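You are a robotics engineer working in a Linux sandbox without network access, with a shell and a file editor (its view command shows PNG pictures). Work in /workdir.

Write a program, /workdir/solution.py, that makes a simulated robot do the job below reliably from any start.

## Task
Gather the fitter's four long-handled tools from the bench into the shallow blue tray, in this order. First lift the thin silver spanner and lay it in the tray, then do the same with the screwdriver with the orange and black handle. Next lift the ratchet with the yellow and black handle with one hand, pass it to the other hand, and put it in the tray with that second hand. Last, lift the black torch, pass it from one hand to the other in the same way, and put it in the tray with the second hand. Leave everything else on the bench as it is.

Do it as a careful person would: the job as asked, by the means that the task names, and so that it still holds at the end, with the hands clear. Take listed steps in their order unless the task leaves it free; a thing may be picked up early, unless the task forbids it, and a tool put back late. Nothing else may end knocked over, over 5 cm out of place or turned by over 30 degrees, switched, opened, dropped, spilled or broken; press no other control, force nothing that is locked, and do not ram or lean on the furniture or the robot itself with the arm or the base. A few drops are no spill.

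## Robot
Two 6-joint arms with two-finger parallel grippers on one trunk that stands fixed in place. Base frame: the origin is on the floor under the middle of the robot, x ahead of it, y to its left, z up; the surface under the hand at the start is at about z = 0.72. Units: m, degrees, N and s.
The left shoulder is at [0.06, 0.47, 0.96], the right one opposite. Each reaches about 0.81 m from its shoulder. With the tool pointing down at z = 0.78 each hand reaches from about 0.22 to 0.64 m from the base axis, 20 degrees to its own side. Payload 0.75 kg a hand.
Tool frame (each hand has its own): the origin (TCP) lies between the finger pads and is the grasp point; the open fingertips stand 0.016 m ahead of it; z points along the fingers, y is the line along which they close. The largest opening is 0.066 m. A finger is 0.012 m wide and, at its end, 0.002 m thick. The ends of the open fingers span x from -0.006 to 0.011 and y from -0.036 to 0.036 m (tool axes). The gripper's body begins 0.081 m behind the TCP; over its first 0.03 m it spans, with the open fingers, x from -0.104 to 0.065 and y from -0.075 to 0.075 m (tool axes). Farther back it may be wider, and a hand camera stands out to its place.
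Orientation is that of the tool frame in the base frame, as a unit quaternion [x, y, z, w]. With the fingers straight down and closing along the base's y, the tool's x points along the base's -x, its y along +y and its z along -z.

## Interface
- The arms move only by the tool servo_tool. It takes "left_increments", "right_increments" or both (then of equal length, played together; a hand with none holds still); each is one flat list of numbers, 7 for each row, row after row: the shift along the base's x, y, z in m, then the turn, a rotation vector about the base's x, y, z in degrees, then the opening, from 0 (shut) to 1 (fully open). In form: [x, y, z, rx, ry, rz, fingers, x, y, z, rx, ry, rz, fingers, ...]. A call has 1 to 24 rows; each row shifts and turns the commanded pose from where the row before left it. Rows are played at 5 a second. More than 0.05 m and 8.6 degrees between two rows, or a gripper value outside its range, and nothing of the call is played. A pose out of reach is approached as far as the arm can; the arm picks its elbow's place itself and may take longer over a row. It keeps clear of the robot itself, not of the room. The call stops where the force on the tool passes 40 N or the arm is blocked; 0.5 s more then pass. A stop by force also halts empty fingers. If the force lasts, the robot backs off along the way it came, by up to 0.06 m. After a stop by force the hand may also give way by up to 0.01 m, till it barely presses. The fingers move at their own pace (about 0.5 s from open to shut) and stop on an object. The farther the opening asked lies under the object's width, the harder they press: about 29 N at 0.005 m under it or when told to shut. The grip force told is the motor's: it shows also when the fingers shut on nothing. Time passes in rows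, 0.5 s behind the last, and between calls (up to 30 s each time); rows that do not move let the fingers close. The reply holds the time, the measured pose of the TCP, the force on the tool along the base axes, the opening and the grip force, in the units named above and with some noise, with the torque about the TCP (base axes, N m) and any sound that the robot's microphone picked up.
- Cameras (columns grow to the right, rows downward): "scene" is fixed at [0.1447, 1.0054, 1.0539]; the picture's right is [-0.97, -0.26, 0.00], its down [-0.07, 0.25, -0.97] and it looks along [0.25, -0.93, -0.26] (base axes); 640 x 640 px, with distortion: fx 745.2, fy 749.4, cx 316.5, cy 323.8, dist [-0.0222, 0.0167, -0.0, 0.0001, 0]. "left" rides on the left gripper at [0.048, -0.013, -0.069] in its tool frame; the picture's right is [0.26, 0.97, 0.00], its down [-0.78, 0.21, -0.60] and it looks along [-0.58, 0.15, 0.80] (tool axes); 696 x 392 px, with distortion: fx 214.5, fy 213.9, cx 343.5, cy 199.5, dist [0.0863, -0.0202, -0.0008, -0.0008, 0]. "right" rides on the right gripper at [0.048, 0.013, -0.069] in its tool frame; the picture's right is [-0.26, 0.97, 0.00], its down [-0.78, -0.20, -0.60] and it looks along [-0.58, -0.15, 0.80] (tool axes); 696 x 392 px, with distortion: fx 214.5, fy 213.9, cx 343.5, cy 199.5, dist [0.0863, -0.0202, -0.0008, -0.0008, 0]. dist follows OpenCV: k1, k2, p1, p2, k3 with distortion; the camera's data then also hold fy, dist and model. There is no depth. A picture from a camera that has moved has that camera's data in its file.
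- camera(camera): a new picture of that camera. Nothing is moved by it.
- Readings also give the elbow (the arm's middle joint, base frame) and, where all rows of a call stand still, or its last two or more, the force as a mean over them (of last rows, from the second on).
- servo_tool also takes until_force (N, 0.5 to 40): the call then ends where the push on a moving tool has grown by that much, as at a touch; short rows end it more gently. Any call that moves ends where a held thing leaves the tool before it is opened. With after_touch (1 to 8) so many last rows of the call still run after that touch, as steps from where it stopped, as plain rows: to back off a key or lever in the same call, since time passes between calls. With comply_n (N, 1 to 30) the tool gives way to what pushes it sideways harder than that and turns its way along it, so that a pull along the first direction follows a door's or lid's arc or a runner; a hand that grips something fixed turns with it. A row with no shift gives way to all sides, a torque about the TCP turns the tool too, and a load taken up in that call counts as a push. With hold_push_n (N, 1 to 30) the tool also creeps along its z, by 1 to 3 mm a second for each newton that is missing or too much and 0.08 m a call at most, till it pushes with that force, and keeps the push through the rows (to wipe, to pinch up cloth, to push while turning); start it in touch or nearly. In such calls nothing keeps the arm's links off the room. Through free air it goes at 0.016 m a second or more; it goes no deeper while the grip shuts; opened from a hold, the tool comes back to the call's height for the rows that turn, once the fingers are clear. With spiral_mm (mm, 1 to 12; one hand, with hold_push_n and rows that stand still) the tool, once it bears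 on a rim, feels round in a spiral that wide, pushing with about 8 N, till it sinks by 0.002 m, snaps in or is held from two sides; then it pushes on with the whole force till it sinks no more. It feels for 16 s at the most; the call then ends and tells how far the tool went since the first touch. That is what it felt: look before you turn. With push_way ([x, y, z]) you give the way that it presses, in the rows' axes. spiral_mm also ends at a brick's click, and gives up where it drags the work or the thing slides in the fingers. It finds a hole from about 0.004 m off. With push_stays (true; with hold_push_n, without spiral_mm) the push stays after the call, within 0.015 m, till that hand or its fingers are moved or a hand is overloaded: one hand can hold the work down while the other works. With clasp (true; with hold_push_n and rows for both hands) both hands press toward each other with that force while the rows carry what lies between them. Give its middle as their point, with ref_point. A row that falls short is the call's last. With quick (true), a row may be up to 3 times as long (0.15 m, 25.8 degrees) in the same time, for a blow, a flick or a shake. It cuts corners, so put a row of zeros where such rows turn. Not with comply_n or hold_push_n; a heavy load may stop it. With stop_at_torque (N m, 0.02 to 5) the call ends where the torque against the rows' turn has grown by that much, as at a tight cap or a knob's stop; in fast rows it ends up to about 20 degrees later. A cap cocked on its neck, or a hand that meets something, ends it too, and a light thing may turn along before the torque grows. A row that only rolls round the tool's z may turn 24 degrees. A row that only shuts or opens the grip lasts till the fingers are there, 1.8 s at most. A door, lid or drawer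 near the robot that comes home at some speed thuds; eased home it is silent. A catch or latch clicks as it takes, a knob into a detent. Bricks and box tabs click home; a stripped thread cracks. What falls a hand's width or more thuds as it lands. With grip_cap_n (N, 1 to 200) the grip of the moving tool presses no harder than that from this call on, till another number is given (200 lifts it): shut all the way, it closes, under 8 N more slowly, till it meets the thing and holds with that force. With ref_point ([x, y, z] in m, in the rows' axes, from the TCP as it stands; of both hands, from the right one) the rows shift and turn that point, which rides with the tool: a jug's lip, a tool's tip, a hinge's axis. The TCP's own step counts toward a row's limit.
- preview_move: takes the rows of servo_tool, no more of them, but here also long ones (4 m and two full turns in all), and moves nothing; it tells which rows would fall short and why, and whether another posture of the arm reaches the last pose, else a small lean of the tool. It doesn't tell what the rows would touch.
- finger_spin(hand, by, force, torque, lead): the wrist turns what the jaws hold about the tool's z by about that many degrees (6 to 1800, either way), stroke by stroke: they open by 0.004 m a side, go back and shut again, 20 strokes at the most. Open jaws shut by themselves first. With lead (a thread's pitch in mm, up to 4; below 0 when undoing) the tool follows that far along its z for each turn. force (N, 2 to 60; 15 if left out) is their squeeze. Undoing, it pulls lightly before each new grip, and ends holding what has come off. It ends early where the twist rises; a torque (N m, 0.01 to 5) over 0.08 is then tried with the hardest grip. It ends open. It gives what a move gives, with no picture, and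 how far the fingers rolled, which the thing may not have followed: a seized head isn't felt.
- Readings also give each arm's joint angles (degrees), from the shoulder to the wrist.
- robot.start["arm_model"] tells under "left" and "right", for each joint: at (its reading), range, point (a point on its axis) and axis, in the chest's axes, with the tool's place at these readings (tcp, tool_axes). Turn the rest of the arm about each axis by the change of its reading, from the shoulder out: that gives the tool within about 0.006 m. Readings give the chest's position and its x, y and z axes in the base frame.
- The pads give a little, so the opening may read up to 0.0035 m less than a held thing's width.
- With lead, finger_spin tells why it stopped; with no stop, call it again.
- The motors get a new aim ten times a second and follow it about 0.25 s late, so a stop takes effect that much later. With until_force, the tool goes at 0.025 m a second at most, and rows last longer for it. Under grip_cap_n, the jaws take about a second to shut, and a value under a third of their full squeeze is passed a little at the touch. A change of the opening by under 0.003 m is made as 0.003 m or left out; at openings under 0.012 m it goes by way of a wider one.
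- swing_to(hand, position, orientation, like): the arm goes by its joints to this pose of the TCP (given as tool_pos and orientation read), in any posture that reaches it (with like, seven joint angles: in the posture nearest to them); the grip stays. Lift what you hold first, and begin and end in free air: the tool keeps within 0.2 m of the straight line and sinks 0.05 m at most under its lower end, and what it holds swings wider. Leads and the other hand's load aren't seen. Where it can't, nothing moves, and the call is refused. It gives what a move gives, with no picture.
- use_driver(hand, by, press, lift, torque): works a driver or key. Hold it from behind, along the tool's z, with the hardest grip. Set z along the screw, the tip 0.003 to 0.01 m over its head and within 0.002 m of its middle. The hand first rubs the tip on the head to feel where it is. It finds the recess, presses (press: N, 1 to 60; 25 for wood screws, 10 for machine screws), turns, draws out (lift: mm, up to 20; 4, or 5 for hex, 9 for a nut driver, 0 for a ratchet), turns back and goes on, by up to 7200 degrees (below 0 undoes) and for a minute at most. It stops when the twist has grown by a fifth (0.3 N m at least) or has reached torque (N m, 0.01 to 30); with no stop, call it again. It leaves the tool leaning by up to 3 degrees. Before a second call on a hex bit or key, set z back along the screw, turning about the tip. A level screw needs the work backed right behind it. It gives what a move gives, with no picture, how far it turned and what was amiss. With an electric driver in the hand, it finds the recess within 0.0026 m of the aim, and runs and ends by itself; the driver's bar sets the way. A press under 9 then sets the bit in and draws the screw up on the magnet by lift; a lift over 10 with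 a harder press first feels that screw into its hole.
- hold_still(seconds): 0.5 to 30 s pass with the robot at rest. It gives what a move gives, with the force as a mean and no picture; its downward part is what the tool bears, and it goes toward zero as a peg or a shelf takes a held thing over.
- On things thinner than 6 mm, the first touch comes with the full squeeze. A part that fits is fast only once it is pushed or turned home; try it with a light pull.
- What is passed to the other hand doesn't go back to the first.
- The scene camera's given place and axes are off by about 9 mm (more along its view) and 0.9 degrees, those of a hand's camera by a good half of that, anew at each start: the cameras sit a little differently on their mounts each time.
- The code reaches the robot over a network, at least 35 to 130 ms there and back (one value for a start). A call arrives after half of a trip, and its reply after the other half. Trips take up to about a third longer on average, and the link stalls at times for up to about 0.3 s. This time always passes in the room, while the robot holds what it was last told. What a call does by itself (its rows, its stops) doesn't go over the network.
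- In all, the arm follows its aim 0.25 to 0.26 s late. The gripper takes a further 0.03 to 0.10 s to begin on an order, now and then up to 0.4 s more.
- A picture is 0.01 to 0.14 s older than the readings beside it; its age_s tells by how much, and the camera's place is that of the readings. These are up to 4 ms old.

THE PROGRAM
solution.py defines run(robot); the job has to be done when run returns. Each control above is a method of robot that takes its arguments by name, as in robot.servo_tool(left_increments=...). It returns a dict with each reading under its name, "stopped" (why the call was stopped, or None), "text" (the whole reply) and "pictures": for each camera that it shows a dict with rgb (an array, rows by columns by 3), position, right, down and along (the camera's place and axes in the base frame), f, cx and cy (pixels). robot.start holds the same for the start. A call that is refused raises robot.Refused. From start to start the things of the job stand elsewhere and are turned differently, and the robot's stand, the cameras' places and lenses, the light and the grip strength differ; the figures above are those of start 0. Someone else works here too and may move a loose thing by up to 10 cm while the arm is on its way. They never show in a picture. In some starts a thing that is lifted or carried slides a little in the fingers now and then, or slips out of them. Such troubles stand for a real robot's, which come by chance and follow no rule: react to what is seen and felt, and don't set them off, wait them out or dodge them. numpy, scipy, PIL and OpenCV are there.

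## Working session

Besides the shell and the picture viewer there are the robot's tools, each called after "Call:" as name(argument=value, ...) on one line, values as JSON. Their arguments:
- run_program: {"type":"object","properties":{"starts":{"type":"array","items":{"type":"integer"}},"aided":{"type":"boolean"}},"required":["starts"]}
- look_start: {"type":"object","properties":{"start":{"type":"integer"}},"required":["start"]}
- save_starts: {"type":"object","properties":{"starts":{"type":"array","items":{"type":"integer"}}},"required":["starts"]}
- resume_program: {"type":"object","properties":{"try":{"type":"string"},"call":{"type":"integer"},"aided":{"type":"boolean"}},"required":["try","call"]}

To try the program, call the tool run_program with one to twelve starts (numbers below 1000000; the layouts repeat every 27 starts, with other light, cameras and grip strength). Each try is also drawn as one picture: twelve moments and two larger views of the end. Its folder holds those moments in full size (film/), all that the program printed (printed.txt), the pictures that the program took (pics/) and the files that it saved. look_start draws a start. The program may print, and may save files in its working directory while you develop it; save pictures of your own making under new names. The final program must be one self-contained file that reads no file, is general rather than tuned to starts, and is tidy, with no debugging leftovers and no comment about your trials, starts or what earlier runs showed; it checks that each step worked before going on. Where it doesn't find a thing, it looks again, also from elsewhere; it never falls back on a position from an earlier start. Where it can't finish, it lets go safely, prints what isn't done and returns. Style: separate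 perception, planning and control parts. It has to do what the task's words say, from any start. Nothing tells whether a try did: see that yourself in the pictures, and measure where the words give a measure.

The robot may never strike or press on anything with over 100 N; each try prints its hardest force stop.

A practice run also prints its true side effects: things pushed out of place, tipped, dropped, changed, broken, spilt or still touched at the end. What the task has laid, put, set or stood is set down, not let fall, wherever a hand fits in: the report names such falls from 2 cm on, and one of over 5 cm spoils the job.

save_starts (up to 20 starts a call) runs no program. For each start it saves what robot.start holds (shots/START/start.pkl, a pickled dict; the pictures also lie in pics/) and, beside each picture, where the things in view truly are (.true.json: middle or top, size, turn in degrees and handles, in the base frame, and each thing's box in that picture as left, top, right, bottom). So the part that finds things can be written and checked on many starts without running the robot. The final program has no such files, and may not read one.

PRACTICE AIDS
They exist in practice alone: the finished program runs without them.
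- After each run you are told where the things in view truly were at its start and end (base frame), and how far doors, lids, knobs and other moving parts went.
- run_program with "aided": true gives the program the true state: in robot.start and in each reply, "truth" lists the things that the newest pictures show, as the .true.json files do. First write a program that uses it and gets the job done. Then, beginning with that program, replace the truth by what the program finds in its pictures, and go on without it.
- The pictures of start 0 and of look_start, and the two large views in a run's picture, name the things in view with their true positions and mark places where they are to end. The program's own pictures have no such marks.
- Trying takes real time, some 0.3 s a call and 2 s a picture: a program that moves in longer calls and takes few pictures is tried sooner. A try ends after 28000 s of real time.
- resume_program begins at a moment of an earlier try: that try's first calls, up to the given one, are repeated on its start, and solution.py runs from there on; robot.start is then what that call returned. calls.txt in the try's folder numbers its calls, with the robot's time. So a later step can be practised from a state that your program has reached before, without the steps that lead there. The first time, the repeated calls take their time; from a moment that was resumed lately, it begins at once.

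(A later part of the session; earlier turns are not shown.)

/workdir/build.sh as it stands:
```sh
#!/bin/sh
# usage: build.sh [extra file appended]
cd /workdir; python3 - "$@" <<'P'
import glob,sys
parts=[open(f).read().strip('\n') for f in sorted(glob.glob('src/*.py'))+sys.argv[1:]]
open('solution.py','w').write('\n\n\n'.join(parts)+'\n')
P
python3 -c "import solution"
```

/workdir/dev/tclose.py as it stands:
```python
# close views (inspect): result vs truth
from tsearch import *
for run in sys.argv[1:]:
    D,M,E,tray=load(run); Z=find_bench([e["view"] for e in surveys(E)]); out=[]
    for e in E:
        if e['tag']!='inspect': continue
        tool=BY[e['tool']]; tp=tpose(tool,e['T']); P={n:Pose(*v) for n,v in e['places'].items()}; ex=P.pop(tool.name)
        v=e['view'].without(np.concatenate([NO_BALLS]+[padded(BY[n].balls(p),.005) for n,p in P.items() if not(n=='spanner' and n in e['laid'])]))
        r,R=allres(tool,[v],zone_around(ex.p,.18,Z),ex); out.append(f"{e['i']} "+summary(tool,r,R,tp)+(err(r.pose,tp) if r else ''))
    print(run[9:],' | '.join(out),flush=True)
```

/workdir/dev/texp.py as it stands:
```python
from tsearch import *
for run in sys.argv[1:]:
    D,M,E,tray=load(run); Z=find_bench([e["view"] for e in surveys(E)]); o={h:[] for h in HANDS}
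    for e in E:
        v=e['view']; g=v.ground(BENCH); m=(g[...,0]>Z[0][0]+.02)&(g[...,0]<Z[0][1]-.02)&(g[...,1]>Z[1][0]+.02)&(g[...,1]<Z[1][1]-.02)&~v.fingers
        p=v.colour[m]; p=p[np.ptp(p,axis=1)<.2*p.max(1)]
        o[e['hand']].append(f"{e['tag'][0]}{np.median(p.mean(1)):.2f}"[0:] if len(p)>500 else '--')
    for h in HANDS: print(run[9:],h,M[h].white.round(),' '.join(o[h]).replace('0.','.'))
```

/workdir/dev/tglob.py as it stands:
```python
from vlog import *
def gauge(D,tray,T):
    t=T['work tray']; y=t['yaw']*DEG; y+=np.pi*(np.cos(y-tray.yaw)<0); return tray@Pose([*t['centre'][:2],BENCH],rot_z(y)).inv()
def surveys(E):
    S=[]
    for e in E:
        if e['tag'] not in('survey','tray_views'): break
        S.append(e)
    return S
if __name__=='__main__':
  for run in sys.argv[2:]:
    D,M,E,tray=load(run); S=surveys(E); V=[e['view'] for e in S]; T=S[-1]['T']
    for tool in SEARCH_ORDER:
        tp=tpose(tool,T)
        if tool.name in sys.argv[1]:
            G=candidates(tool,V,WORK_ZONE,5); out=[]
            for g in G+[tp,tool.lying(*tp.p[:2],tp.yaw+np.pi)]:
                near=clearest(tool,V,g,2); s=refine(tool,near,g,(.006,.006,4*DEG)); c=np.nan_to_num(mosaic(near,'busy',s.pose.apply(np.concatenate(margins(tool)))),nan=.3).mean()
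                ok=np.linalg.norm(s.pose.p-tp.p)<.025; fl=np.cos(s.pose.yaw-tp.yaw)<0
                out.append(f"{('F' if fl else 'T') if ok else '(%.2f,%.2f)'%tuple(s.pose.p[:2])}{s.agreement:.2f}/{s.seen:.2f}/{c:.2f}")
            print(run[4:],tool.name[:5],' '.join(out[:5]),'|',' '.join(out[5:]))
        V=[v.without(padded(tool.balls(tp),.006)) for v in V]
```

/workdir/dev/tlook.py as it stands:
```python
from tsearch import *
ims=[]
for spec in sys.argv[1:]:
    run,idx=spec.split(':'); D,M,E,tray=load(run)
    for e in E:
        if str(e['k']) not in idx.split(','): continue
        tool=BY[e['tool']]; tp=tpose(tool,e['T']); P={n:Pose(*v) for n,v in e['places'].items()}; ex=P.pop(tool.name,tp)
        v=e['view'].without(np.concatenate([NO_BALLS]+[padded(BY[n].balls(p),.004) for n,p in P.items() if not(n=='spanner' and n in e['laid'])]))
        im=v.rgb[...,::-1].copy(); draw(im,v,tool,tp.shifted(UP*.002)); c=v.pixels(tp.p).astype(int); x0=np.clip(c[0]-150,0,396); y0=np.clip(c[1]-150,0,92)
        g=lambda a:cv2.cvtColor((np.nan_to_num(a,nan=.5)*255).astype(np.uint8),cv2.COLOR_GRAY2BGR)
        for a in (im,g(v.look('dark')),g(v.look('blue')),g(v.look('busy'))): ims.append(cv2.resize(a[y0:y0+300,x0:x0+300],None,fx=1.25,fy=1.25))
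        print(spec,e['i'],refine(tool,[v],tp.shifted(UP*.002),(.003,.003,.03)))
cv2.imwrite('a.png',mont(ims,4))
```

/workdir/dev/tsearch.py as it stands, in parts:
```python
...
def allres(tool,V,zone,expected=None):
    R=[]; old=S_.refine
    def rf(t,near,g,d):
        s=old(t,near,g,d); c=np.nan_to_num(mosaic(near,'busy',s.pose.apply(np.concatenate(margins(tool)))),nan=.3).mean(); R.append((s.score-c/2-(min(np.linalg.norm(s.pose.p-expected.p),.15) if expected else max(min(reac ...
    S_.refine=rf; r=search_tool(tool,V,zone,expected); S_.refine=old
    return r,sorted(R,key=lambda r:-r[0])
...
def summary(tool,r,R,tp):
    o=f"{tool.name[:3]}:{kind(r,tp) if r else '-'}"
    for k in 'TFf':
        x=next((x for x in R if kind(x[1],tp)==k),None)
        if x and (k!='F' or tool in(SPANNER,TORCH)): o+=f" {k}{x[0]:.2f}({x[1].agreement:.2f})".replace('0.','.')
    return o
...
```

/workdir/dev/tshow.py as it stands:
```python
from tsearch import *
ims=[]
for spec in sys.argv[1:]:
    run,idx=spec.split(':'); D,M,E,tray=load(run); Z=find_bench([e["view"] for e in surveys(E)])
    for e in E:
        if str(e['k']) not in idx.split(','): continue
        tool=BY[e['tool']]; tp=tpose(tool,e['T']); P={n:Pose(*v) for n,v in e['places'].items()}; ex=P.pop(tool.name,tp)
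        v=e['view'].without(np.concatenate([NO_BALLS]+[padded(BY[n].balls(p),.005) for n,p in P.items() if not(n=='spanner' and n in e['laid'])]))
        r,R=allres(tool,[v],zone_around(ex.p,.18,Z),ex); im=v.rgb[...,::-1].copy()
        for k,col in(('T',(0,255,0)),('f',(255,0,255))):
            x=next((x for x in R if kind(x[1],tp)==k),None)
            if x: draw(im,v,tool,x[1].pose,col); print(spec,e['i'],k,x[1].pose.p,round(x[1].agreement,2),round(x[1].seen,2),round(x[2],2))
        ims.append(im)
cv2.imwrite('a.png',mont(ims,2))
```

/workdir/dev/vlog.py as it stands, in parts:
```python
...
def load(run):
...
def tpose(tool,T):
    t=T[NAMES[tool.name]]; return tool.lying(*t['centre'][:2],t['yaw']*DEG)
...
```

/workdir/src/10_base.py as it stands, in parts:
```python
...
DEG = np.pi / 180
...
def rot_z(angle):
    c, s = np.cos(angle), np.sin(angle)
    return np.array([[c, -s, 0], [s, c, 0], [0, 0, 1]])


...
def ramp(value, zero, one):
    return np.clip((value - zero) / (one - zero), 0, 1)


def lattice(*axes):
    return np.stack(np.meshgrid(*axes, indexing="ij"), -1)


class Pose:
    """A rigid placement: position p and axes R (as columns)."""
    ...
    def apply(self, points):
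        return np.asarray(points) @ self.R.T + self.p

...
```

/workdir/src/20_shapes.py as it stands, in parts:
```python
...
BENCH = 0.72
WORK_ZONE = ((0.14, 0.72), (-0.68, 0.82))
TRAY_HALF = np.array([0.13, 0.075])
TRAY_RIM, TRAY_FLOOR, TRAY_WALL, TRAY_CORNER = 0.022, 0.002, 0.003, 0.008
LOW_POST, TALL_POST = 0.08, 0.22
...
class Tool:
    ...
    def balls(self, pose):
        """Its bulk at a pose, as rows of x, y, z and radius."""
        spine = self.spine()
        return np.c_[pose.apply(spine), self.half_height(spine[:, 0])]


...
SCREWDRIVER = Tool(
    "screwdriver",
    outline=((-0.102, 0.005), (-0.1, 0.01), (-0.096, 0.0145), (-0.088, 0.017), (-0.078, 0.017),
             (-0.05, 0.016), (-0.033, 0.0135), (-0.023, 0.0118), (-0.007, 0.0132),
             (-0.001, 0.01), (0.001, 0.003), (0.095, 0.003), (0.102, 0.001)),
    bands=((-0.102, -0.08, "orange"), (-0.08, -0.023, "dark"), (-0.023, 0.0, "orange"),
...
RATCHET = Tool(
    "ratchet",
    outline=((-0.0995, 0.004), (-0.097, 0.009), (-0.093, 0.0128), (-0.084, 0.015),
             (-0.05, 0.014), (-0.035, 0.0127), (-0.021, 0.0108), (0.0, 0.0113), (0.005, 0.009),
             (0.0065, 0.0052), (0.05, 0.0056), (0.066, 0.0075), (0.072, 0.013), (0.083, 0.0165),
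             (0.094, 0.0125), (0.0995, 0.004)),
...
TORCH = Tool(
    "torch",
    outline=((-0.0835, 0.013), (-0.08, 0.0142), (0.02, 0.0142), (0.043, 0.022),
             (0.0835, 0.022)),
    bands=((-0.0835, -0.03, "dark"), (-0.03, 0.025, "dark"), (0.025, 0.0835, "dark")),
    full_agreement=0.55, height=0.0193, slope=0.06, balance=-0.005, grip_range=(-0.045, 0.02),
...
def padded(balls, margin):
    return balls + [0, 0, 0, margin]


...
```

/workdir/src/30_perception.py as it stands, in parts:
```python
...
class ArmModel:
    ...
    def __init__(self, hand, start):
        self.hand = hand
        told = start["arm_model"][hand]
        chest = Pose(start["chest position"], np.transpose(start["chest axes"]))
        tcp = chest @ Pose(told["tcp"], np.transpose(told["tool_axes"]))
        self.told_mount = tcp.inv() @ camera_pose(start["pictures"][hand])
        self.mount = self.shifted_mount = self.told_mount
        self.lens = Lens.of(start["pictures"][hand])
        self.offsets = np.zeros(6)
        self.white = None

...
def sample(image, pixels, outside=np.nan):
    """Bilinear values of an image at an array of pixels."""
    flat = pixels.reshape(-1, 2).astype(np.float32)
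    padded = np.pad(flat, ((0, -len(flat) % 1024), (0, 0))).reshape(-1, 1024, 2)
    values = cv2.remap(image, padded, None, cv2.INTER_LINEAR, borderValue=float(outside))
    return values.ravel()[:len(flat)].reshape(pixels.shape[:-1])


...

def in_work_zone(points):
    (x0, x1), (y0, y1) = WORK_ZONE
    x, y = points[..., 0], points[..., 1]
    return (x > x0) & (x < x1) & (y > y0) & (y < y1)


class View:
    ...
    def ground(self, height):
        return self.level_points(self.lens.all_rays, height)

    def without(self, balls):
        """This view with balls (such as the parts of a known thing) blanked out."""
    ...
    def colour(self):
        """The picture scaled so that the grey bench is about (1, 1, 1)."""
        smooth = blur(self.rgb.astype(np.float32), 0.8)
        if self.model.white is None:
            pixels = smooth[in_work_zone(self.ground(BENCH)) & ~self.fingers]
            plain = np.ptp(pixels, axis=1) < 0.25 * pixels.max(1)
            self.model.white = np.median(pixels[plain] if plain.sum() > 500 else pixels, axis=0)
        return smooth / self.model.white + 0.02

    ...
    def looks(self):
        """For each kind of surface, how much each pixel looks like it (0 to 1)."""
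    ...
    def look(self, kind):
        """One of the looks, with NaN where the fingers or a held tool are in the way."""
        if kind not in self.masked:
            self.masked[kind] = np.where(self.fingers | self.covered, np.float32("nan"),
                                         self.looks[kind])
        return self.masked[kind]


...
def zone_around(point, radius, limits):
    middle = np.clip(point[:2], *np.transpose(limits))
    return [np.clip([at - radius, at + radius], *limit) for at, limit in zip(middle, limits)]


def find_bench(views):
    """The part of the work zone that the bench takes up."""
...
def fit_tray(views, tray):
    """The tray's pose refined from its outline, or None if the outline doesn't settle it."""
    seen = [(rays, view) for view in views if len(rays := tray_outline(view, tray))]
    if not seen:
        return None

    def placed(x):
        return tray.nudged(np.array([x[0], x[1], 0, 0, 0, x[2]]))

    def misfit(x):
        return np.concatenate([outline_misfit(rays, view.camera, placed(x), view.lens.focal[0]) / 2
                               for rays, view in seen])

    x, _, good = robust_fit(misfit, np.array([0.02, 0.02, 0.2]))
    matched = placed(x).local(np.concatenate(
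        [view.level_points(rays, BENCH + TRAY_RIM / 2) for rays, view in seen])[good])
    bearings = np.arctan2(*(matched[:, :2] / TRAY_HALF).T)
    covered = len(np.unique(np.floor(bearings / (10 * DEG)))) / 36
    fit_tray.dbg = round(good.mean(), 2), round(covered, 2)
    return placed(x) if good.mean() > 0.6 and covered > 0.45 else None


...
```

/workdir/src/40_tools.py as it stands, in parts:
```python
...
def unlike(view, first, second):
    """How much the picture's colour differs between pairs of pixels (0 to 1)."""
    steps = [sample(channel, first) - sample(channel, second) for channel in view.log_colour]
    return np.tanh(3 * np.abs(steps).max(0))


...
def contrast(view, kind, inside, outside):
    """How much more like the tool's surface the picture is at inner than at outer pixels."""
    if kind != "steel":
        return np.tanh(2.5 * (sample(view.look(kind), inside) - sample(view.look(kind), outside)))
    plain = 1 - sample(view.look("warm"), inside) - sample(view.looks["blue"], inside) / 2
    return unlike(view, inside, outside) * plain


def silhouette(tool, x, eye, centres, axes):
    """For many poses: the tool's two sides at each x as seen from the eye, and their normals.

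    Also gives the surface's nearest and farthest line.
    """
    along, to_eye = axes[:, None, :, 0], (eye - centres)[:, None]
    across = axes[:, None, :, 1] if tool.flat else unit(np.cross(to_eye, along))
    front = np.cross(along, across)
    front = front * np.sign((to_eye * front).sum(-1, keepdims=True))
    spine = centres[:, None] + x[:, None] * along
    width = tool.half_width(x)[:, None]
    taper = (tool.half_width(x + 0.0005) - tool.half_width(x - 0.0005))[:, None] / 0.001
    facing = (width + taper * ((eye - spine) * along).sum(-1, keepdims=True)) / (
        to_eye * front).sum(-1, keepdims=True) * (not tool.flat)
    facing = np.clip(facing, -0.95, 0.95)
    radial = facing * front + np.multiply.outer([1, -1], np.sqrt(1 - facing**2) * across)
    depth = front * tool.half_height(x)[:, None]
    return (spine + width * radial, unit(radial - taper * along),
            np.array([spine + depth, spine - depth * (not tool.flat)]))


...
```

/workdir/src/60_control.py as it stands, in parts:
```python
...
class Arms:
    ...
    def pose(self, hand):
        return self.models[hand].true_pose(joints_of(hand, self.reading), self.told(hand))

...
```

```bash
cd /workdir && python3 - <<'E'
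import re
p='src/30_perception.py'; s=open(p).read()
s=s.replace('''def in_work_zone(points):
    (x0, x1), (y0, y1) = WORK_ZONE
''','''def in_zone(points, zone):
    (x0, x1), (y0, y1) = zone
''')
old=s[s.index("        if self.model.white is None:"):s.index("        return smooth / self.model.white + 0.02")]
new='''        pixels = smooth[in_zone(self.ground(BENCH), MID_ZONE) & ~self.fingers]
        pixels = pixels[np.ptp(pixels, axis=1) < 0.25 * pixels.max(1)]
        if len(pixels) > 4000:
            lit = pixels[:, 1] >= 0.55 * np.percentile(pixels[:, 1], 85)
            self.model.white = np.median(pixels[lit], axis=0)
'''
s=s.replace(old,new).replace("self.white = None","self.white = np.full(3, 128, np.float32)")
s=s.replace("    fit_tray.dbg = round(good.mean(), 2), round(covered, 2)\n","    fit_tray.dbg = float(round(good.mean(), 2)), float(round(covered, 2))\n")
open(p,'w').write(s)
p='src/20_shapes.py'; s=open(p).read()
s=s.replace("WORK_ZONE = ((0.14, 0.72), (-0.68, 0.82))\n","WORK_ZONE = ((0.14, 0.72), (-0.68, 0.82))\nMID_ZONE = ((0.28, 0.66), (-0.5, 0.66))\n")
open(p,'w').write(s)
p='src/40_tools.py'; s=open(p).read()
s=s.replace('''    if kind != "steel":
        return np.tanh(2.5 * (sample(view.look(kind), inside) - sample(view.look(kind), outside)))
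    plain = 1 - sample(view.look("warm"), inside) - sample(view.looks["blue"], inside) / 2
    return unlike(view, inside, outside) * plain
''','''    def step(look):
        return sample(view.look(look), inside) - sample(view.look(look), outside)

    if kind == "steel":
        plain = 1 - sample(view.look("warm"), inside) - sample(view.looks["blue"], inside) / 2
        return unlike(view, inside, outside) * plain
    return np.tanh(2.5 * step(kind) - (step("blue") if kind == "dark" else 0))
''')
open(p,'w').write(s)
E
./build.sh; grep -n "in_work_zone" -r src dev/*.py | head; cd dev; R=$(cat runs.txt); python3 texp.py 014_start51 | cut -c1-200;  (python3 tclose.py $R > c_new.txt &  python3 tsearch.py $R > s_new.txt; wait); cat s_new.txt
```

```text
51 left [142. 144. 143.] s1.04 s1.01 s1.04 s1.04 s1.03 t1.00 t1.02 t1.01 t1.02 t1.01 i1.01 c1.01 c.99 l.98 l1.00 i1.00 i1.00 c.99 c.90 l1.00 l1.00 i1.02 i.99 c1.01 c.99 i1.04 c1.08 c.96 s1.01 s1.03 s1
51 right [129. 124. 117.] s1.02 s1.02 s1.01 s1.01 s1.02 t1.01 t1.02 t1.01 t1.02 t1.02 t1.00 t1.02 t1.02 i1.01 c1.01 c.99 l1.00 l.96 i1.04 i1.03 e1.00 l1.01 l1.00 i1.01 e1.00 l.50 l.44 i1.00 s1.02 s1.0
0 scr:T T.30(.60) f-.03(.33) | rat:T T.32(.63) f.03(.34) | tor:T T.29(.56) F.04(.38) f-.03(.38) | spa:T T.21(.45) F.21(.45) f.02(.34) 8s
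18 scr:T T.39(.63) f-.02(.28) | rat:T T.20(.57) f.01(.34) | tor:T T.22(.56) F.01(.36) f-.08(.32) | spa:T T.25(.46) F.25(.46) f.03(.35) 6s
24 scr:T T.15(.53) f-.03(.25) | rat:T T.18(.58) f-.03(.44) | tor:T T.10(.50) F-.03(.39) f-.05(.20) | spa:F T.16(.46) F.17(.46) f.05(.31) 7s
3 scr:T T.40(.65) f.08(.36) | rat:T T.28(.59) f.01(.33) | tor:T T.29(.58) F.09(.42) f-.10(.12) | spa:T T.29(.50) F.26(.50) f.03(.33) 7s
7 scr:T T.23(.62) f.02(.42) | rat:T T.20(.59) f.01(.36) | tor:T T.17(.50) F-.04(.34) f-.13(.27) | spa:F T.33(.57) F.34(.58) f.03(.31) 7s
14 scr:T T.35(.61) f.06(.40) | rat:T T.30(.62) f-.04(.35) | tor:T T.31(.56) F.07(.37) f.05(.52) | spa:T T.25(.49) F.25(.49) f.01(.34) 6s
26 scr:T T.29(.62) f-.02(.31) | rat:T T.34(.62) f-.00(.40) | tor:T T.28(.60) F-.04(.39) f-.09(.18) | spa:T T.21(.43) F.20(.42) f-.02(.27) 6s
51 scr:T T.23(.58) f-.02(.45) | rat:T T.23(.59) f-.07(.39) | tor:T T.12(.54) F.04(.44) f-.17(.25) | spa:F T.13(.44) F.15(.44) f.04(.46) 6s
28 scr:T T.38(.64) f.06(.37) | rat:T T.36(.66) f.03(.45) | tor:T T.30(.59) F.05(.40) f.04(.51) | spa:T T.23(.43) F.19(.40) f.01(.39) 6s
29 scr:T T.33(.64) f-.14(.21) | rat:T T.16(.47) f-.00(.39) | tor:T T.20(.53) F.01(.34) f.01(.24) | spa:F T.19(.47) F.20(.48) f-.01(.33) 6s
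31 scr:T T.39(.63) f-.01(.35) | rat:T T.27(.64) f-.08(.21) | tor:T T.29(.54) F.03(.33) f.01(.37) | spa:T T.30(.52) F.29(.51) f.03(.52) 6s
32 scr:T T.36(.67) f-.03(.29) | rat:T T.22(.61) f.03(.44) | tor:T T.17(.54) F-.06(.36) f-.03(.33) | spa:T T.30(.53) F.17(.41) f.05(.47) 6s
33 scr:T T.22(.62) f.04(.45) | rat:T T.36(.65) f-.04(.35) | tor:T T.22(.55) F.10(.45) f-.12(.23) | spa:T T.25(.51) F.21(.48) f.06(.45) 6s
35 scr:T T.40(.64) f.05(.34) | rat:T T.42(.68) f-.06(.31) | tor:T T.22(.57) F.06(.39) f-.04(.36) | spa:- T.05(.36) F.03(.36) f.00(.50) 6s
78 scr:T T.25(.60) f-.04(.25) | rat:T T.23(.58) f-.06(.42) | tor:T T.17(.54) F-.00(.36) f-.01(.28) | spa:T T.20(.50) F.13(.44) f.04(.31) 6s
56 scr:T T.36(.65) f-.05(.33) | rat:T T.22(.50) f.00(.38) | tor:T T.30(.57) F.08(.39) f-.09(.30) | spa:F T.19(.44) F.22(.46) f.05(.38) 6s
59 scr:T T.32(.65) f-.03(.31) | rat:T T.10(.57) f-.06(.19) | tor:T T.24(.57) F.00(.38) f-.01(.36) | spa:T T.29(.51) F.27(.50) f.06(.49) 6s
60 scr:T T.26(.62) f.06(.46) | rat:T T.31(.65) f.01(.41) | tor:T T.23(.56) F.03(.37) f-.03(.21) | spa:T T.29(.53) F.24(.48) f.09(.42) 6s
37 scr:T T.39(.63) f.04(.37) | rat:T T.40(.65) f.07(.38) | tor:T T.21(.54) F.01(.37) f-.05(.46) | spa:T T.33(.54) F.32(.52) f.06(.44) 6s
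38 scr:T T.34(.64) f-.01(.42) | rat:T T.43(.66) f.13(.48) | tor:T T.19(.54) F.04(.38) f-.10(.28) | spa:T T.14(.39) F.12(.37) f.05(.40) 6s
```

```bash
cd /workdir/dev && python3 - <<'E'
import re
for a,b in zip(open('c_old.txt'),open('c_new.txt')):
    run=a.split()[0]; A=a[len(run):].strip().split(' | '); B=b[len(run):].strip().split(' | '); o=[]
    for x,y in zip(A,B):
        g=lambda s:(re.search(r'(\w+:.)',s).group(1),(re.search(r' T-?\.\d+\((\.\d+)\)',s) or [0,'--'])[1])
        o.append(f"{g(x)[0]}{g(x)[1]}>{g(y)[0][-1]}{g(y)[1]}")
    print(run,' '.join(o))
E
```

```text
0 spa:T.62>T.62 spa:T.62>T.62 spa:F.50>F.50 spa:T.57>T.57 scr:T.64>T.64 scr:T.69>T.70 rat:T.66>T.66 rat:T.65>T.65 rat:T.65>T.67 tor:T.60>T.59 tor:T.64>T.66
18 spa:T.49>T.49 spa:T.50>T.49 scr:T.69>T.69 scr:T.63>T.65 rat:T.65>T.65 rat:T.64>T.65 tor:T.54>T.53 tor:T.65>T.73
24 spa:--->f-- spa:f-->f-- spa:f-->f-- spa:f-->f-- spa:f-->f-- spa:f-->f-- spa:f-->f-- spa:f-->f-- spa:f-->f-- spa:f-->f-- spa:f-->f-- spa:f-->f-- spa:f-->f-- spa:f-->f-- spa:f-->f-- spa:f-->f-- spa:f-->f-- spa:f-->f-- spa:f-->f-- spa:f-->f-- spa:f-->f-- spa:f-->f-- spa:f-->f-- spa:--->---
3 spa:T.50>T.49 spa:T.51>T.51 spa:F.47>F.47 spa:T.51>T.50 scr:T.65>T.64 scr:T.66>T.67 rat:T.67>T.67 rat:T.62>T.62 rat:T.54>T.54 rat:T.63>T.64 rat:T.64>T.66 tor:T.61>T.63 tor:T.60>T.71
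7 spa:T.52>T.52 spa:T.58>T.58 scr:T.64>T.64 scr:T.61>T.62 rat:T.66>T.66 rat:T.54>T.58 tor:T.50>T.50 tor:-.37>-.37 tor:--->--- tor:T.51>T.51 tor:T.65>T.73
14 spa:T.54>T.53 spa:T.59>T.59 scr:T.60>T.60 scr:T.65>T.66 rat:T.62>T.62 rat:T.66>T.68 tor:T.62>T.63 tor:T.60>T.69
26 spa:T.49>T.49 spa:T.58>T.57 scr:T.60>T.61 scr:T.64>T.65 rat:T.67>T.67 rat:T.59>T.59 rat:T.65>T.66 rat:T.59>T.60 tor:T.55>T.57 tor:T.59>T.67
51 spa:T.60>T.59 spa:T.56>T.58 spa:T.52>T.54 spa:T.56>T.57 spa:T.58>T.58 scr:T.59>T.59 scr:T.71>T.71 rat:T.64>T.64 rat:T.57>T.62 tor:T.57>T.56 tor:-.28>T.55 tor:--->--- tor:f-->f-- tor:f-->f-- tor:f-->f-- tor:f-->f-- tor:f-->f-- tor:f-->f--
28 spa:T.41>T.41 spa:T.53>T.53 scr:T.62>T.62 scr:T.65>T.67 rat:T.65>T.65 rat:T.53>T.54 tor:T.59>T.59 tor:T.63>T.71
29 spa:T.51>T.51 spa:T.55>T.55 scr:T.61>T.61 scr:T.67>T.68 rat:T.68>T.68 rat:T.66>T.67 tor:T.57>T.56 tor:T.59>T.58 tor:T.60>T.60 tor:-.29>-.31 tor:--->--- tor:--->--- tor:--->--- tor:--->--- tor:--->--- tor:f-->f-- tor:--->--- tor:--->f-- tor:--->f--
31 spa:F.50>F.51 spa:T.52>T.52 scr:T.63>T.62 scr:T.68>T.70 rat:T.63>T.63 rat:T.60>T.62 tor:T.55>T.55 tor:T.74>T.76
32 spa:T.49>T.49 spa:T.56>T.56 scr:T.62>T.62 scr:T.57>T.58 rat:T.66>T.65 rat:T.70>T.70 rat:T.62>T.62 tor:T.54>T.54 tor:T.57>T.61
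33 spa:F.50>F.49 spa:F.46>F.46 scr:T.66>T.66 scr:T.71>T.71 rat:T.65>T.65 rat:T.64>T.65 tor:T.53>T.52 tor:T.68>T.72
35 spa:T.49>T.46 spa:T.47>T.46 spa:T.51>T.51 spa:T.50>T.50 scr:T.66>T.66 scr:T.65>T.66 rat:T.65>T.65 rat:T.67>T.68 tor:T.60>T.59 tor:T.66>T.74
78 spa:T.57>T.57 spa:T.51>T.55 scr:T.59>T.59 scr:T.69>T.69 rat:T.68>T.68 rat:T.59>T.64 tor:T.57>T.56 tor:F.45>T.71 tor:T.42>T.69 tor:T.46>T.69
56 spa:T.51>T.51 spa:T.55>T.55 scr:T.61>T.61 scr:T.71>T.73 rat:T.66>T.67 rat:T.55>T.56 tor:T.56>T.56 tor:T.55>T.54 tor:T.57>T.57 tor:T.64>T.71
59 spa:T.49>T.49 spa:T.58>T.58 scr:T.61>T.61 scr:T.59>T.60 rat:T.67>T.67 rat:T.66>T.68 tor:T.54>T.53 tor:T.55>T.63
60 spa:T.53>T.53 spa:T.60>T.60 scr:T.67>T.67 scr:T.69>T.69 rat:T.67>T.67 rat:T.60>T.62 tor:T.56>T.55 tor:T.41>T.54 tor:-.35>T.51
37 spa:T.48>T.48 spa:T.48>T.49 spa:T.48>T.48 spa:T.55>T.55 scr:T.64>T.64 scr:T.71>T.72 rat:T.66>T.66 rat:T.60>T.62 tor:T.55>T.54 tor:T.64>T.72
38 spa:T.47>T.47 spa:T.57>T.56 scr:T.65>T.66 scr:T.72>T.72 rat:T.65>T.65 rat:T.58>T.60 tor:T.53>T.53 tor:T.58>T.68 tor:T.56>T.68 tor:T.56>T.68
```

```bash
cd /workdir && python3 - <<'E'
p='src/40_tools.py'; s=open(p).read()
old=s[s.index("    def step(look):"):s.index("def silhouette")]
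new='''    if kind == "steel":
        plain = 1 - sample(view.look("warm"), inside) - sample(view.looks["blue"], inside) / 2
        return unlike(view, inside, outside) * plain
    inner, outer = sample(view.look(kind), inside), sample(view.look(kind), outside)
    if kind == "dark":
        blue = sample(view.look("blue"), outside) - sample(view.look("blue"), inside)
        inner = inner + 0.4 * blue * ramp(inner, 0.1, 0.3)
    return np.tanh(2.5 * (inner - outer))


'''
open(p,'w').write(s.replace(old,new))
E
./build.sh; cd dev; cat tfalse.py; python3 tclose.py 014_start51 014_start29 015_start60 015_start78 013_start7 | tr '|' '\n' | grep tor | paste -sd'|'
```

```text
from tsearch import *
ims=[]; tool=BY[sys.argv[1]]
for run in sys.argv[2:]:
    D,M,E,tray=load(run); S=surveys(E); V=[e['view'] for e in S]; T=S[-1]['T']; Z=find_bench(V); tp=tpose(tool,T)
    for o in SEARCH_ORDER[:SEARCH_ORDER.index(tool)]: V=[v.without(padded(o.balls(tpose(o,T)),.01)) for v in V]
    r,R=allres(tool,V,Z)
    for k in('TF','f'):
        x=next((x for x in R if kind(x[1],tp) in k),None)
        if not x: ims+=[np.zeros((240,240,3),np.uint8)]*2; continue
        print(run,k,x[1].pose.p,round(x[0],2),round(x[1].agreement,2),round(x[1].seen,2),round(x[2],2))
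        for v in clearest(tool,V,x[1].pose,2):
            im=v.rgb[...,::-1].copy(); draw(im,v,tool,x[1].pose); c=v.pixels(x[1].pose.p)
            ims.append(cv2.resize(cv2.getRectSubPix(im,(160,160),(float(c[0]),float(c[1]))),(240,240)))
cv2.imwrite('a.png',mont(ims,4))
 47 tor:T T.17(.56) F-.04(.32) f-.23(-.00)(2,-5,2) | 53 tor:T T.05(.55) F-.04(.45) f-.14(.65)(2,-1,4) | 62 tor:- f-.04(.38) | 65 tor:f f-.00(.42)(-369,49,144) | 67 tor:f f-.01(.41)(-362,43,144) | 69 tor:f f-.00(.42)(-356,40,144) | 71 tor:f f-.00(.42)(-350,35,144) | 74 tor:f f.00(.42)(-346,32,144) | 77 tor:f f-.01(.41)(-341,27,144)| 38 tor:T T.30(.56) F.03(.31) f-.21(.13)(5,5,0) | 41 tor:T T.28(.58) F.03(.35) f-.21(.23)(5,2,2) | 42 tor:T T.32(.60) F.08(.35) f-.22(.15)(6,3,3) | 48 tor:- T-.07(.31) F-.10(.33) f-.09(.28) | 65 tor:- f-.17(.18) | 74 tor:- f-.08(.37) | 75 tor:- f-.10(.36) | 76 tor:- f-.07(.39) | 77 tor:- f-.09(.36) | 78 tor:f f-.07(.43)(-91,519,-97) | 80 tor:- f-.20(.03) | 81 tor:f f.03(.46)(-88,491,-98) | 82 tor:f f-.05(.43)(-74,596,-99)| 46 tor:T T.29(.55) F.11(.36) f-.27(.17)(3,-3,1) | 56 tor:T T.03(.54) F-.13(.39) f-.24(.23)(-0,5,0) | 57 tor:T T.02(.52) F-.11(.39) f-.20(.38)(2,5,-0)| 47 tor:T T.24(.56) F.05(.34) f-.21(.22)(-0,-5,1) | 55 tor:T T.01(.71) F-.06(.73) f-.17(.58)(-2,5,-3) | 56 tor:T T-.04(.69) F-.16(.54) f-.29(.25)(11,8,-3) | 57 tor:T T.01(.69) F-.05(.68) f-.19(.44)(-2,6,-2)| 37 tor:T T.19(.50) F-.02(.34) f-.28(.25)(11,-0,1) | 38 tor:- T-.22(.37) F-.25(.35) f-.23(.31) | 39 tor:- f-.30(-.01) | 48 tor:T T.19(.51) F-.01(.34) f-.20(.13)(11,-1,1) | 54 tor:T T.20(.73) F-.15(.43) f-.32(.18)(18,2,0)
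```

```bash
cd /workdir/dev && sed -i "s/str(e\['k'\]) not in/str(e['i']) not in/" tshow.py && python3 tshow.py 014_start51:65 014_start29:48,78,81 
```

```text
014_start51:65 65 f [0.258 0.386 0.739] 0.42 1.0 0.41
014_start29:48,78,81 48 T [ 0.326 -0.281  0.739] 0.31 1.0 0.35
014_start29:48,78,81 48 f [ 0.358 -0.267  0.74 ] 0.28 1.0 0.28
014_start29:48,78,81 78 f [0.21  0.236 0.739] 0.43 1.0 0.59
014_start29:48,78,81 81 f [0.214 0.208 0.739] 0.46 1.0 0.31
```

View /workdir/dev/a.png

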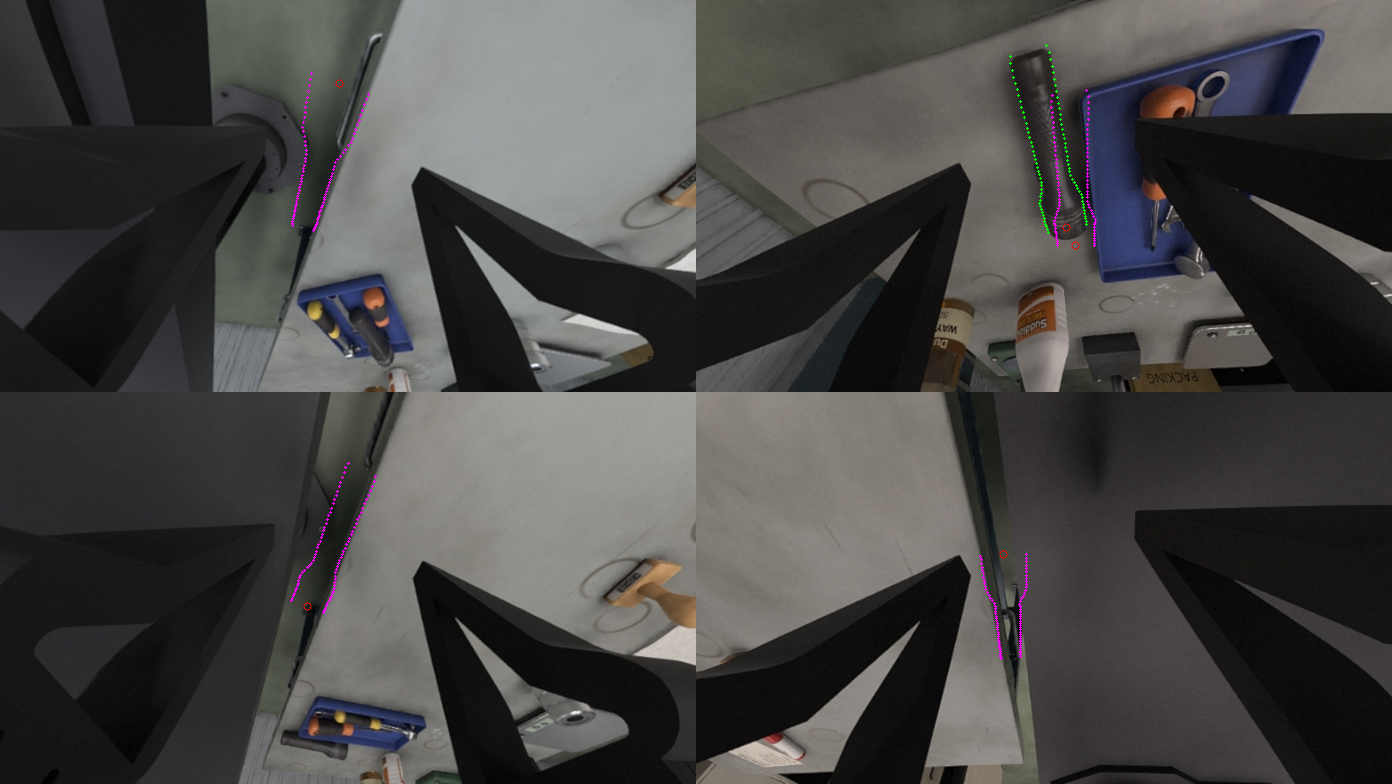

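```bash
cd /workdir/dev && python3 - <<'E'
from tsearch import *
D,M,E,tray=load('014_start29')
print([(e['i'],e['k'],e['tag'][:3]) for e in E if e['i']>46])
S=[e for e in E if e['i']>48 and e['tag']=='survey'][:8]; V=[e['view'] for e in S]; T=S[-1]['T']; tp=tpose(TORCH,T)
Z=find_bench([e["view"] for e in surveys(E)])
for o in (SCREWDRIVER,RATCHET): V=[v.without(padded(o.balls(tpose(o,T)),.01)) for v in V]
r,R=allres(TORCH,V,Z); print(summary(TORCH,r,R,tp)); print([(x[1].pose.p,round(x[0],2),round(x[1].agreement,2),round(x[2],2)) for x in R[:4]])
E
k=$(python3 -c "
from tsearch import *
D,M,E,tray=load('014_start29'); print([e['k'] for e in E if e['i']==48][0])"); python3 tlook.py 014_start29:$k | cut -c1-20,70-
```

```text
[(47, 183, 'lay'), (48, 199, 'ins'), (49, 204, 'sur'), (50, 205, 'sur'), (51, 207, 'sur'), (52, 208, 'sur'), (53, 210, 'sur'), (54, 211, 'sur'), (55, 213, 'sur'), (56, 214, 'sur'), (57, 216, 'sur'), (58, 217, 'sur'), (59, 219, 'sur'), (60, 220, 'sur'), (61, 222, 'sur'), (62, 223, 'sur'), (63, 225, 'sur'), (64, 226, 'sur'), (65, 229, 'ins'), (66, 234, 'sur'), (67, 235, 'sur'), (68, 237, 'sur'), (69, 238, 'sur'), (70, 240, 'sur'), (71, 241, 'sur'), (72, 243, 'sur'), (73, 244, 'sur'), (74, 247, 'ins'), (75, 253, 'ins'), (76, 255, 'ins'), (77, 261, 'ins'), (78, 263, 'ins'), (79, 265, 'con'), (80, 271, 'ins'), (81, 273, 'ins'), (82, 276, 'ins')]
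tor:- F-.12(.33) f-.07(.33)
[(array([ 0.414, -0.589,  0.74 ]), np.float64(-0.07), np.float64(0.33), np.float32(0.37)), (array([ 0.421, -0.589,  0.739]), np.float64(-0.07), np.float64(0.34), np.float32(0.4)), (array([ 0.437, -0.272,  0.739]), np.float64(-0.07), np.float64(0.29), np.float32(0.33)), (array([ 0.424, -0.272,  0.74 ]), np.float64(-0.08), np.float64(0.3), np.float32(0.35))]
014_start29:199 48 S5b0>, agreement=np.float64(0.3013696074485779), seen=np.float64(1.0))
```

View /workdir/dev/a.png

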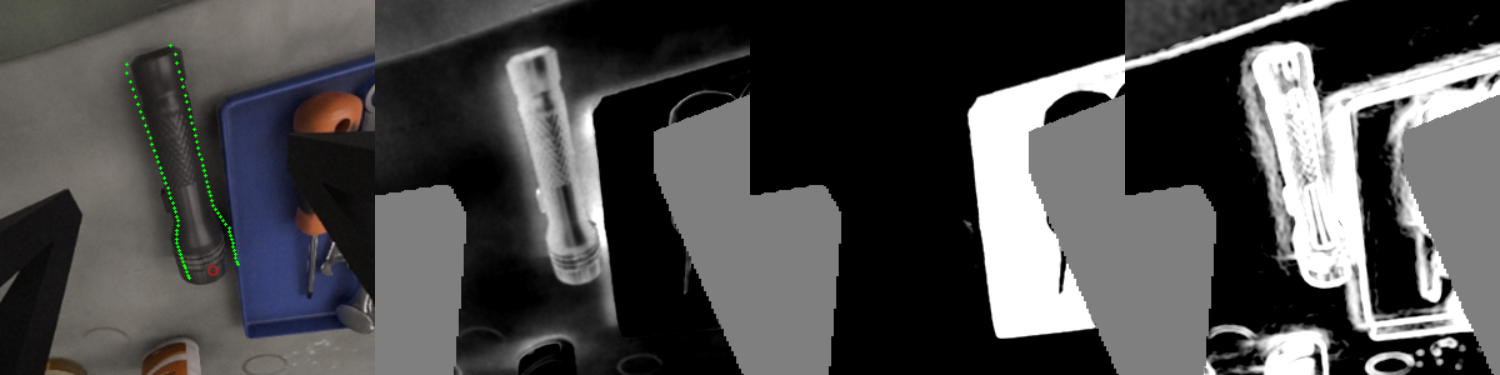

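```bash
cd /workdir/dev && cat > tring.py <<'E'
from tsearch import *
def ring(tray,out,r):
    x,y=TRAY_HALF+out
    p=np.r_[lattice(np.linspace(-x,x,41),[-y,y],[0]).reshape(-1,3),lattice([-x,x],np.linspace(-y,y,24),[0]).reshape(-1,3)]
    return np.c_[tray.apply(p),np.full(len(p),r)]
for spec in sys.argv[1:]:
    run,idx=spec.split(':'); D,M,E,tray=load(run); Z=find_bench([e["view"] for e in surveys(E)])
    for e in E:
        if str(e['i']) not in idx.split(','): continue
        tool=BY[e['tool']]; tp=tpose(tool,e['T']); P={n:Pose(*v) for n,v in e['places'].items()}; ex=P.pop(tool.name,tp)
        t=[x for n,x in e['T'].items() if 'tray' in n][0]; tr=Pose([*t['centre'][:2],BENCH],rot_z(t['yaw']*DEG))
        for out,rad in((0,0),(.004,.006),(.006,.009)):
            v=e['view'].without(np.concatenate([ring(tr,out,rad)]+[padded(BY[n].balls(p),.005) for n,p in P.items() if not(n=='spanner' and n in e['laid'])]))
            r,R=allres(tool,[v],zone_around(ex.p,.18,Z),ex); print(spec,e['i'],out,summary(tool,r,R,tp),[round(float(x[1].seen),2) for x in R[:1]])
        if run=='014_start29':
            S=[e for e in E if e['i']>48 and e['tag']=='survey'][:8]
            for out,rad in((0,0),(.004,.006),(.006,.009)):
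                V=[e['view'].without(np.concatenate([ring(tr,out,rad)]+[padded(o.balls(tpose(o,e['T'])),.01) for o in (SCREWDRIVER,RATCHET)])) for e in S]
                r,R=allres(TORCH,V,Z); print('hunt',summary(TORCH,r,R,tp))
E
python3 tring.py 014_start29:48 015_start60:56 015_start78:56
```

```text
014_start29:48 48 0 tor:- T-.07(.31) F-.10(.33) f-.09(.28) [1.0]
014_start29:48 48 0.004 tor:- T.02(.37) F-.08(.33) f-.17(.32) [0.92]
014_start29:48 48 0.006 tor:T T.03(.40) F-.08(.33) f-.23(.17) [0.9]
hunt tor:- F-.12(.33) f-.07(.33)
hunt tor:- T-.09(.38) F-.10(.35) f-.07(.33)
hunt tor:- T-.08(.38) F-.09(.37) f-.07(.33)
015_start60:56 56 0 tor:T T.03(.54) F-.13(.39) f-.24(.23) [0.71]
015_start60:56 56 0.004 tor:T T.07(.54) F-.10(.39) f-.17(.34) [0.71]
015_start60:56 56 0.006 tor:T T.07(.54) F-.10(.39) f-.17(.35) [0.71]
015_start78:56 56 0 tor:T T-.04(.69) F-.16(.54) f-.29(.25) [0.75]
015_start78:56 56 0.004 tor:T T-.06(.67) F-.08(.58) f-.30(.10) [0.66]
015_start78:56 56 0.006 tor:T T-.06(.66) F-.09(.53) f-.26(-.01) [0.62]
```

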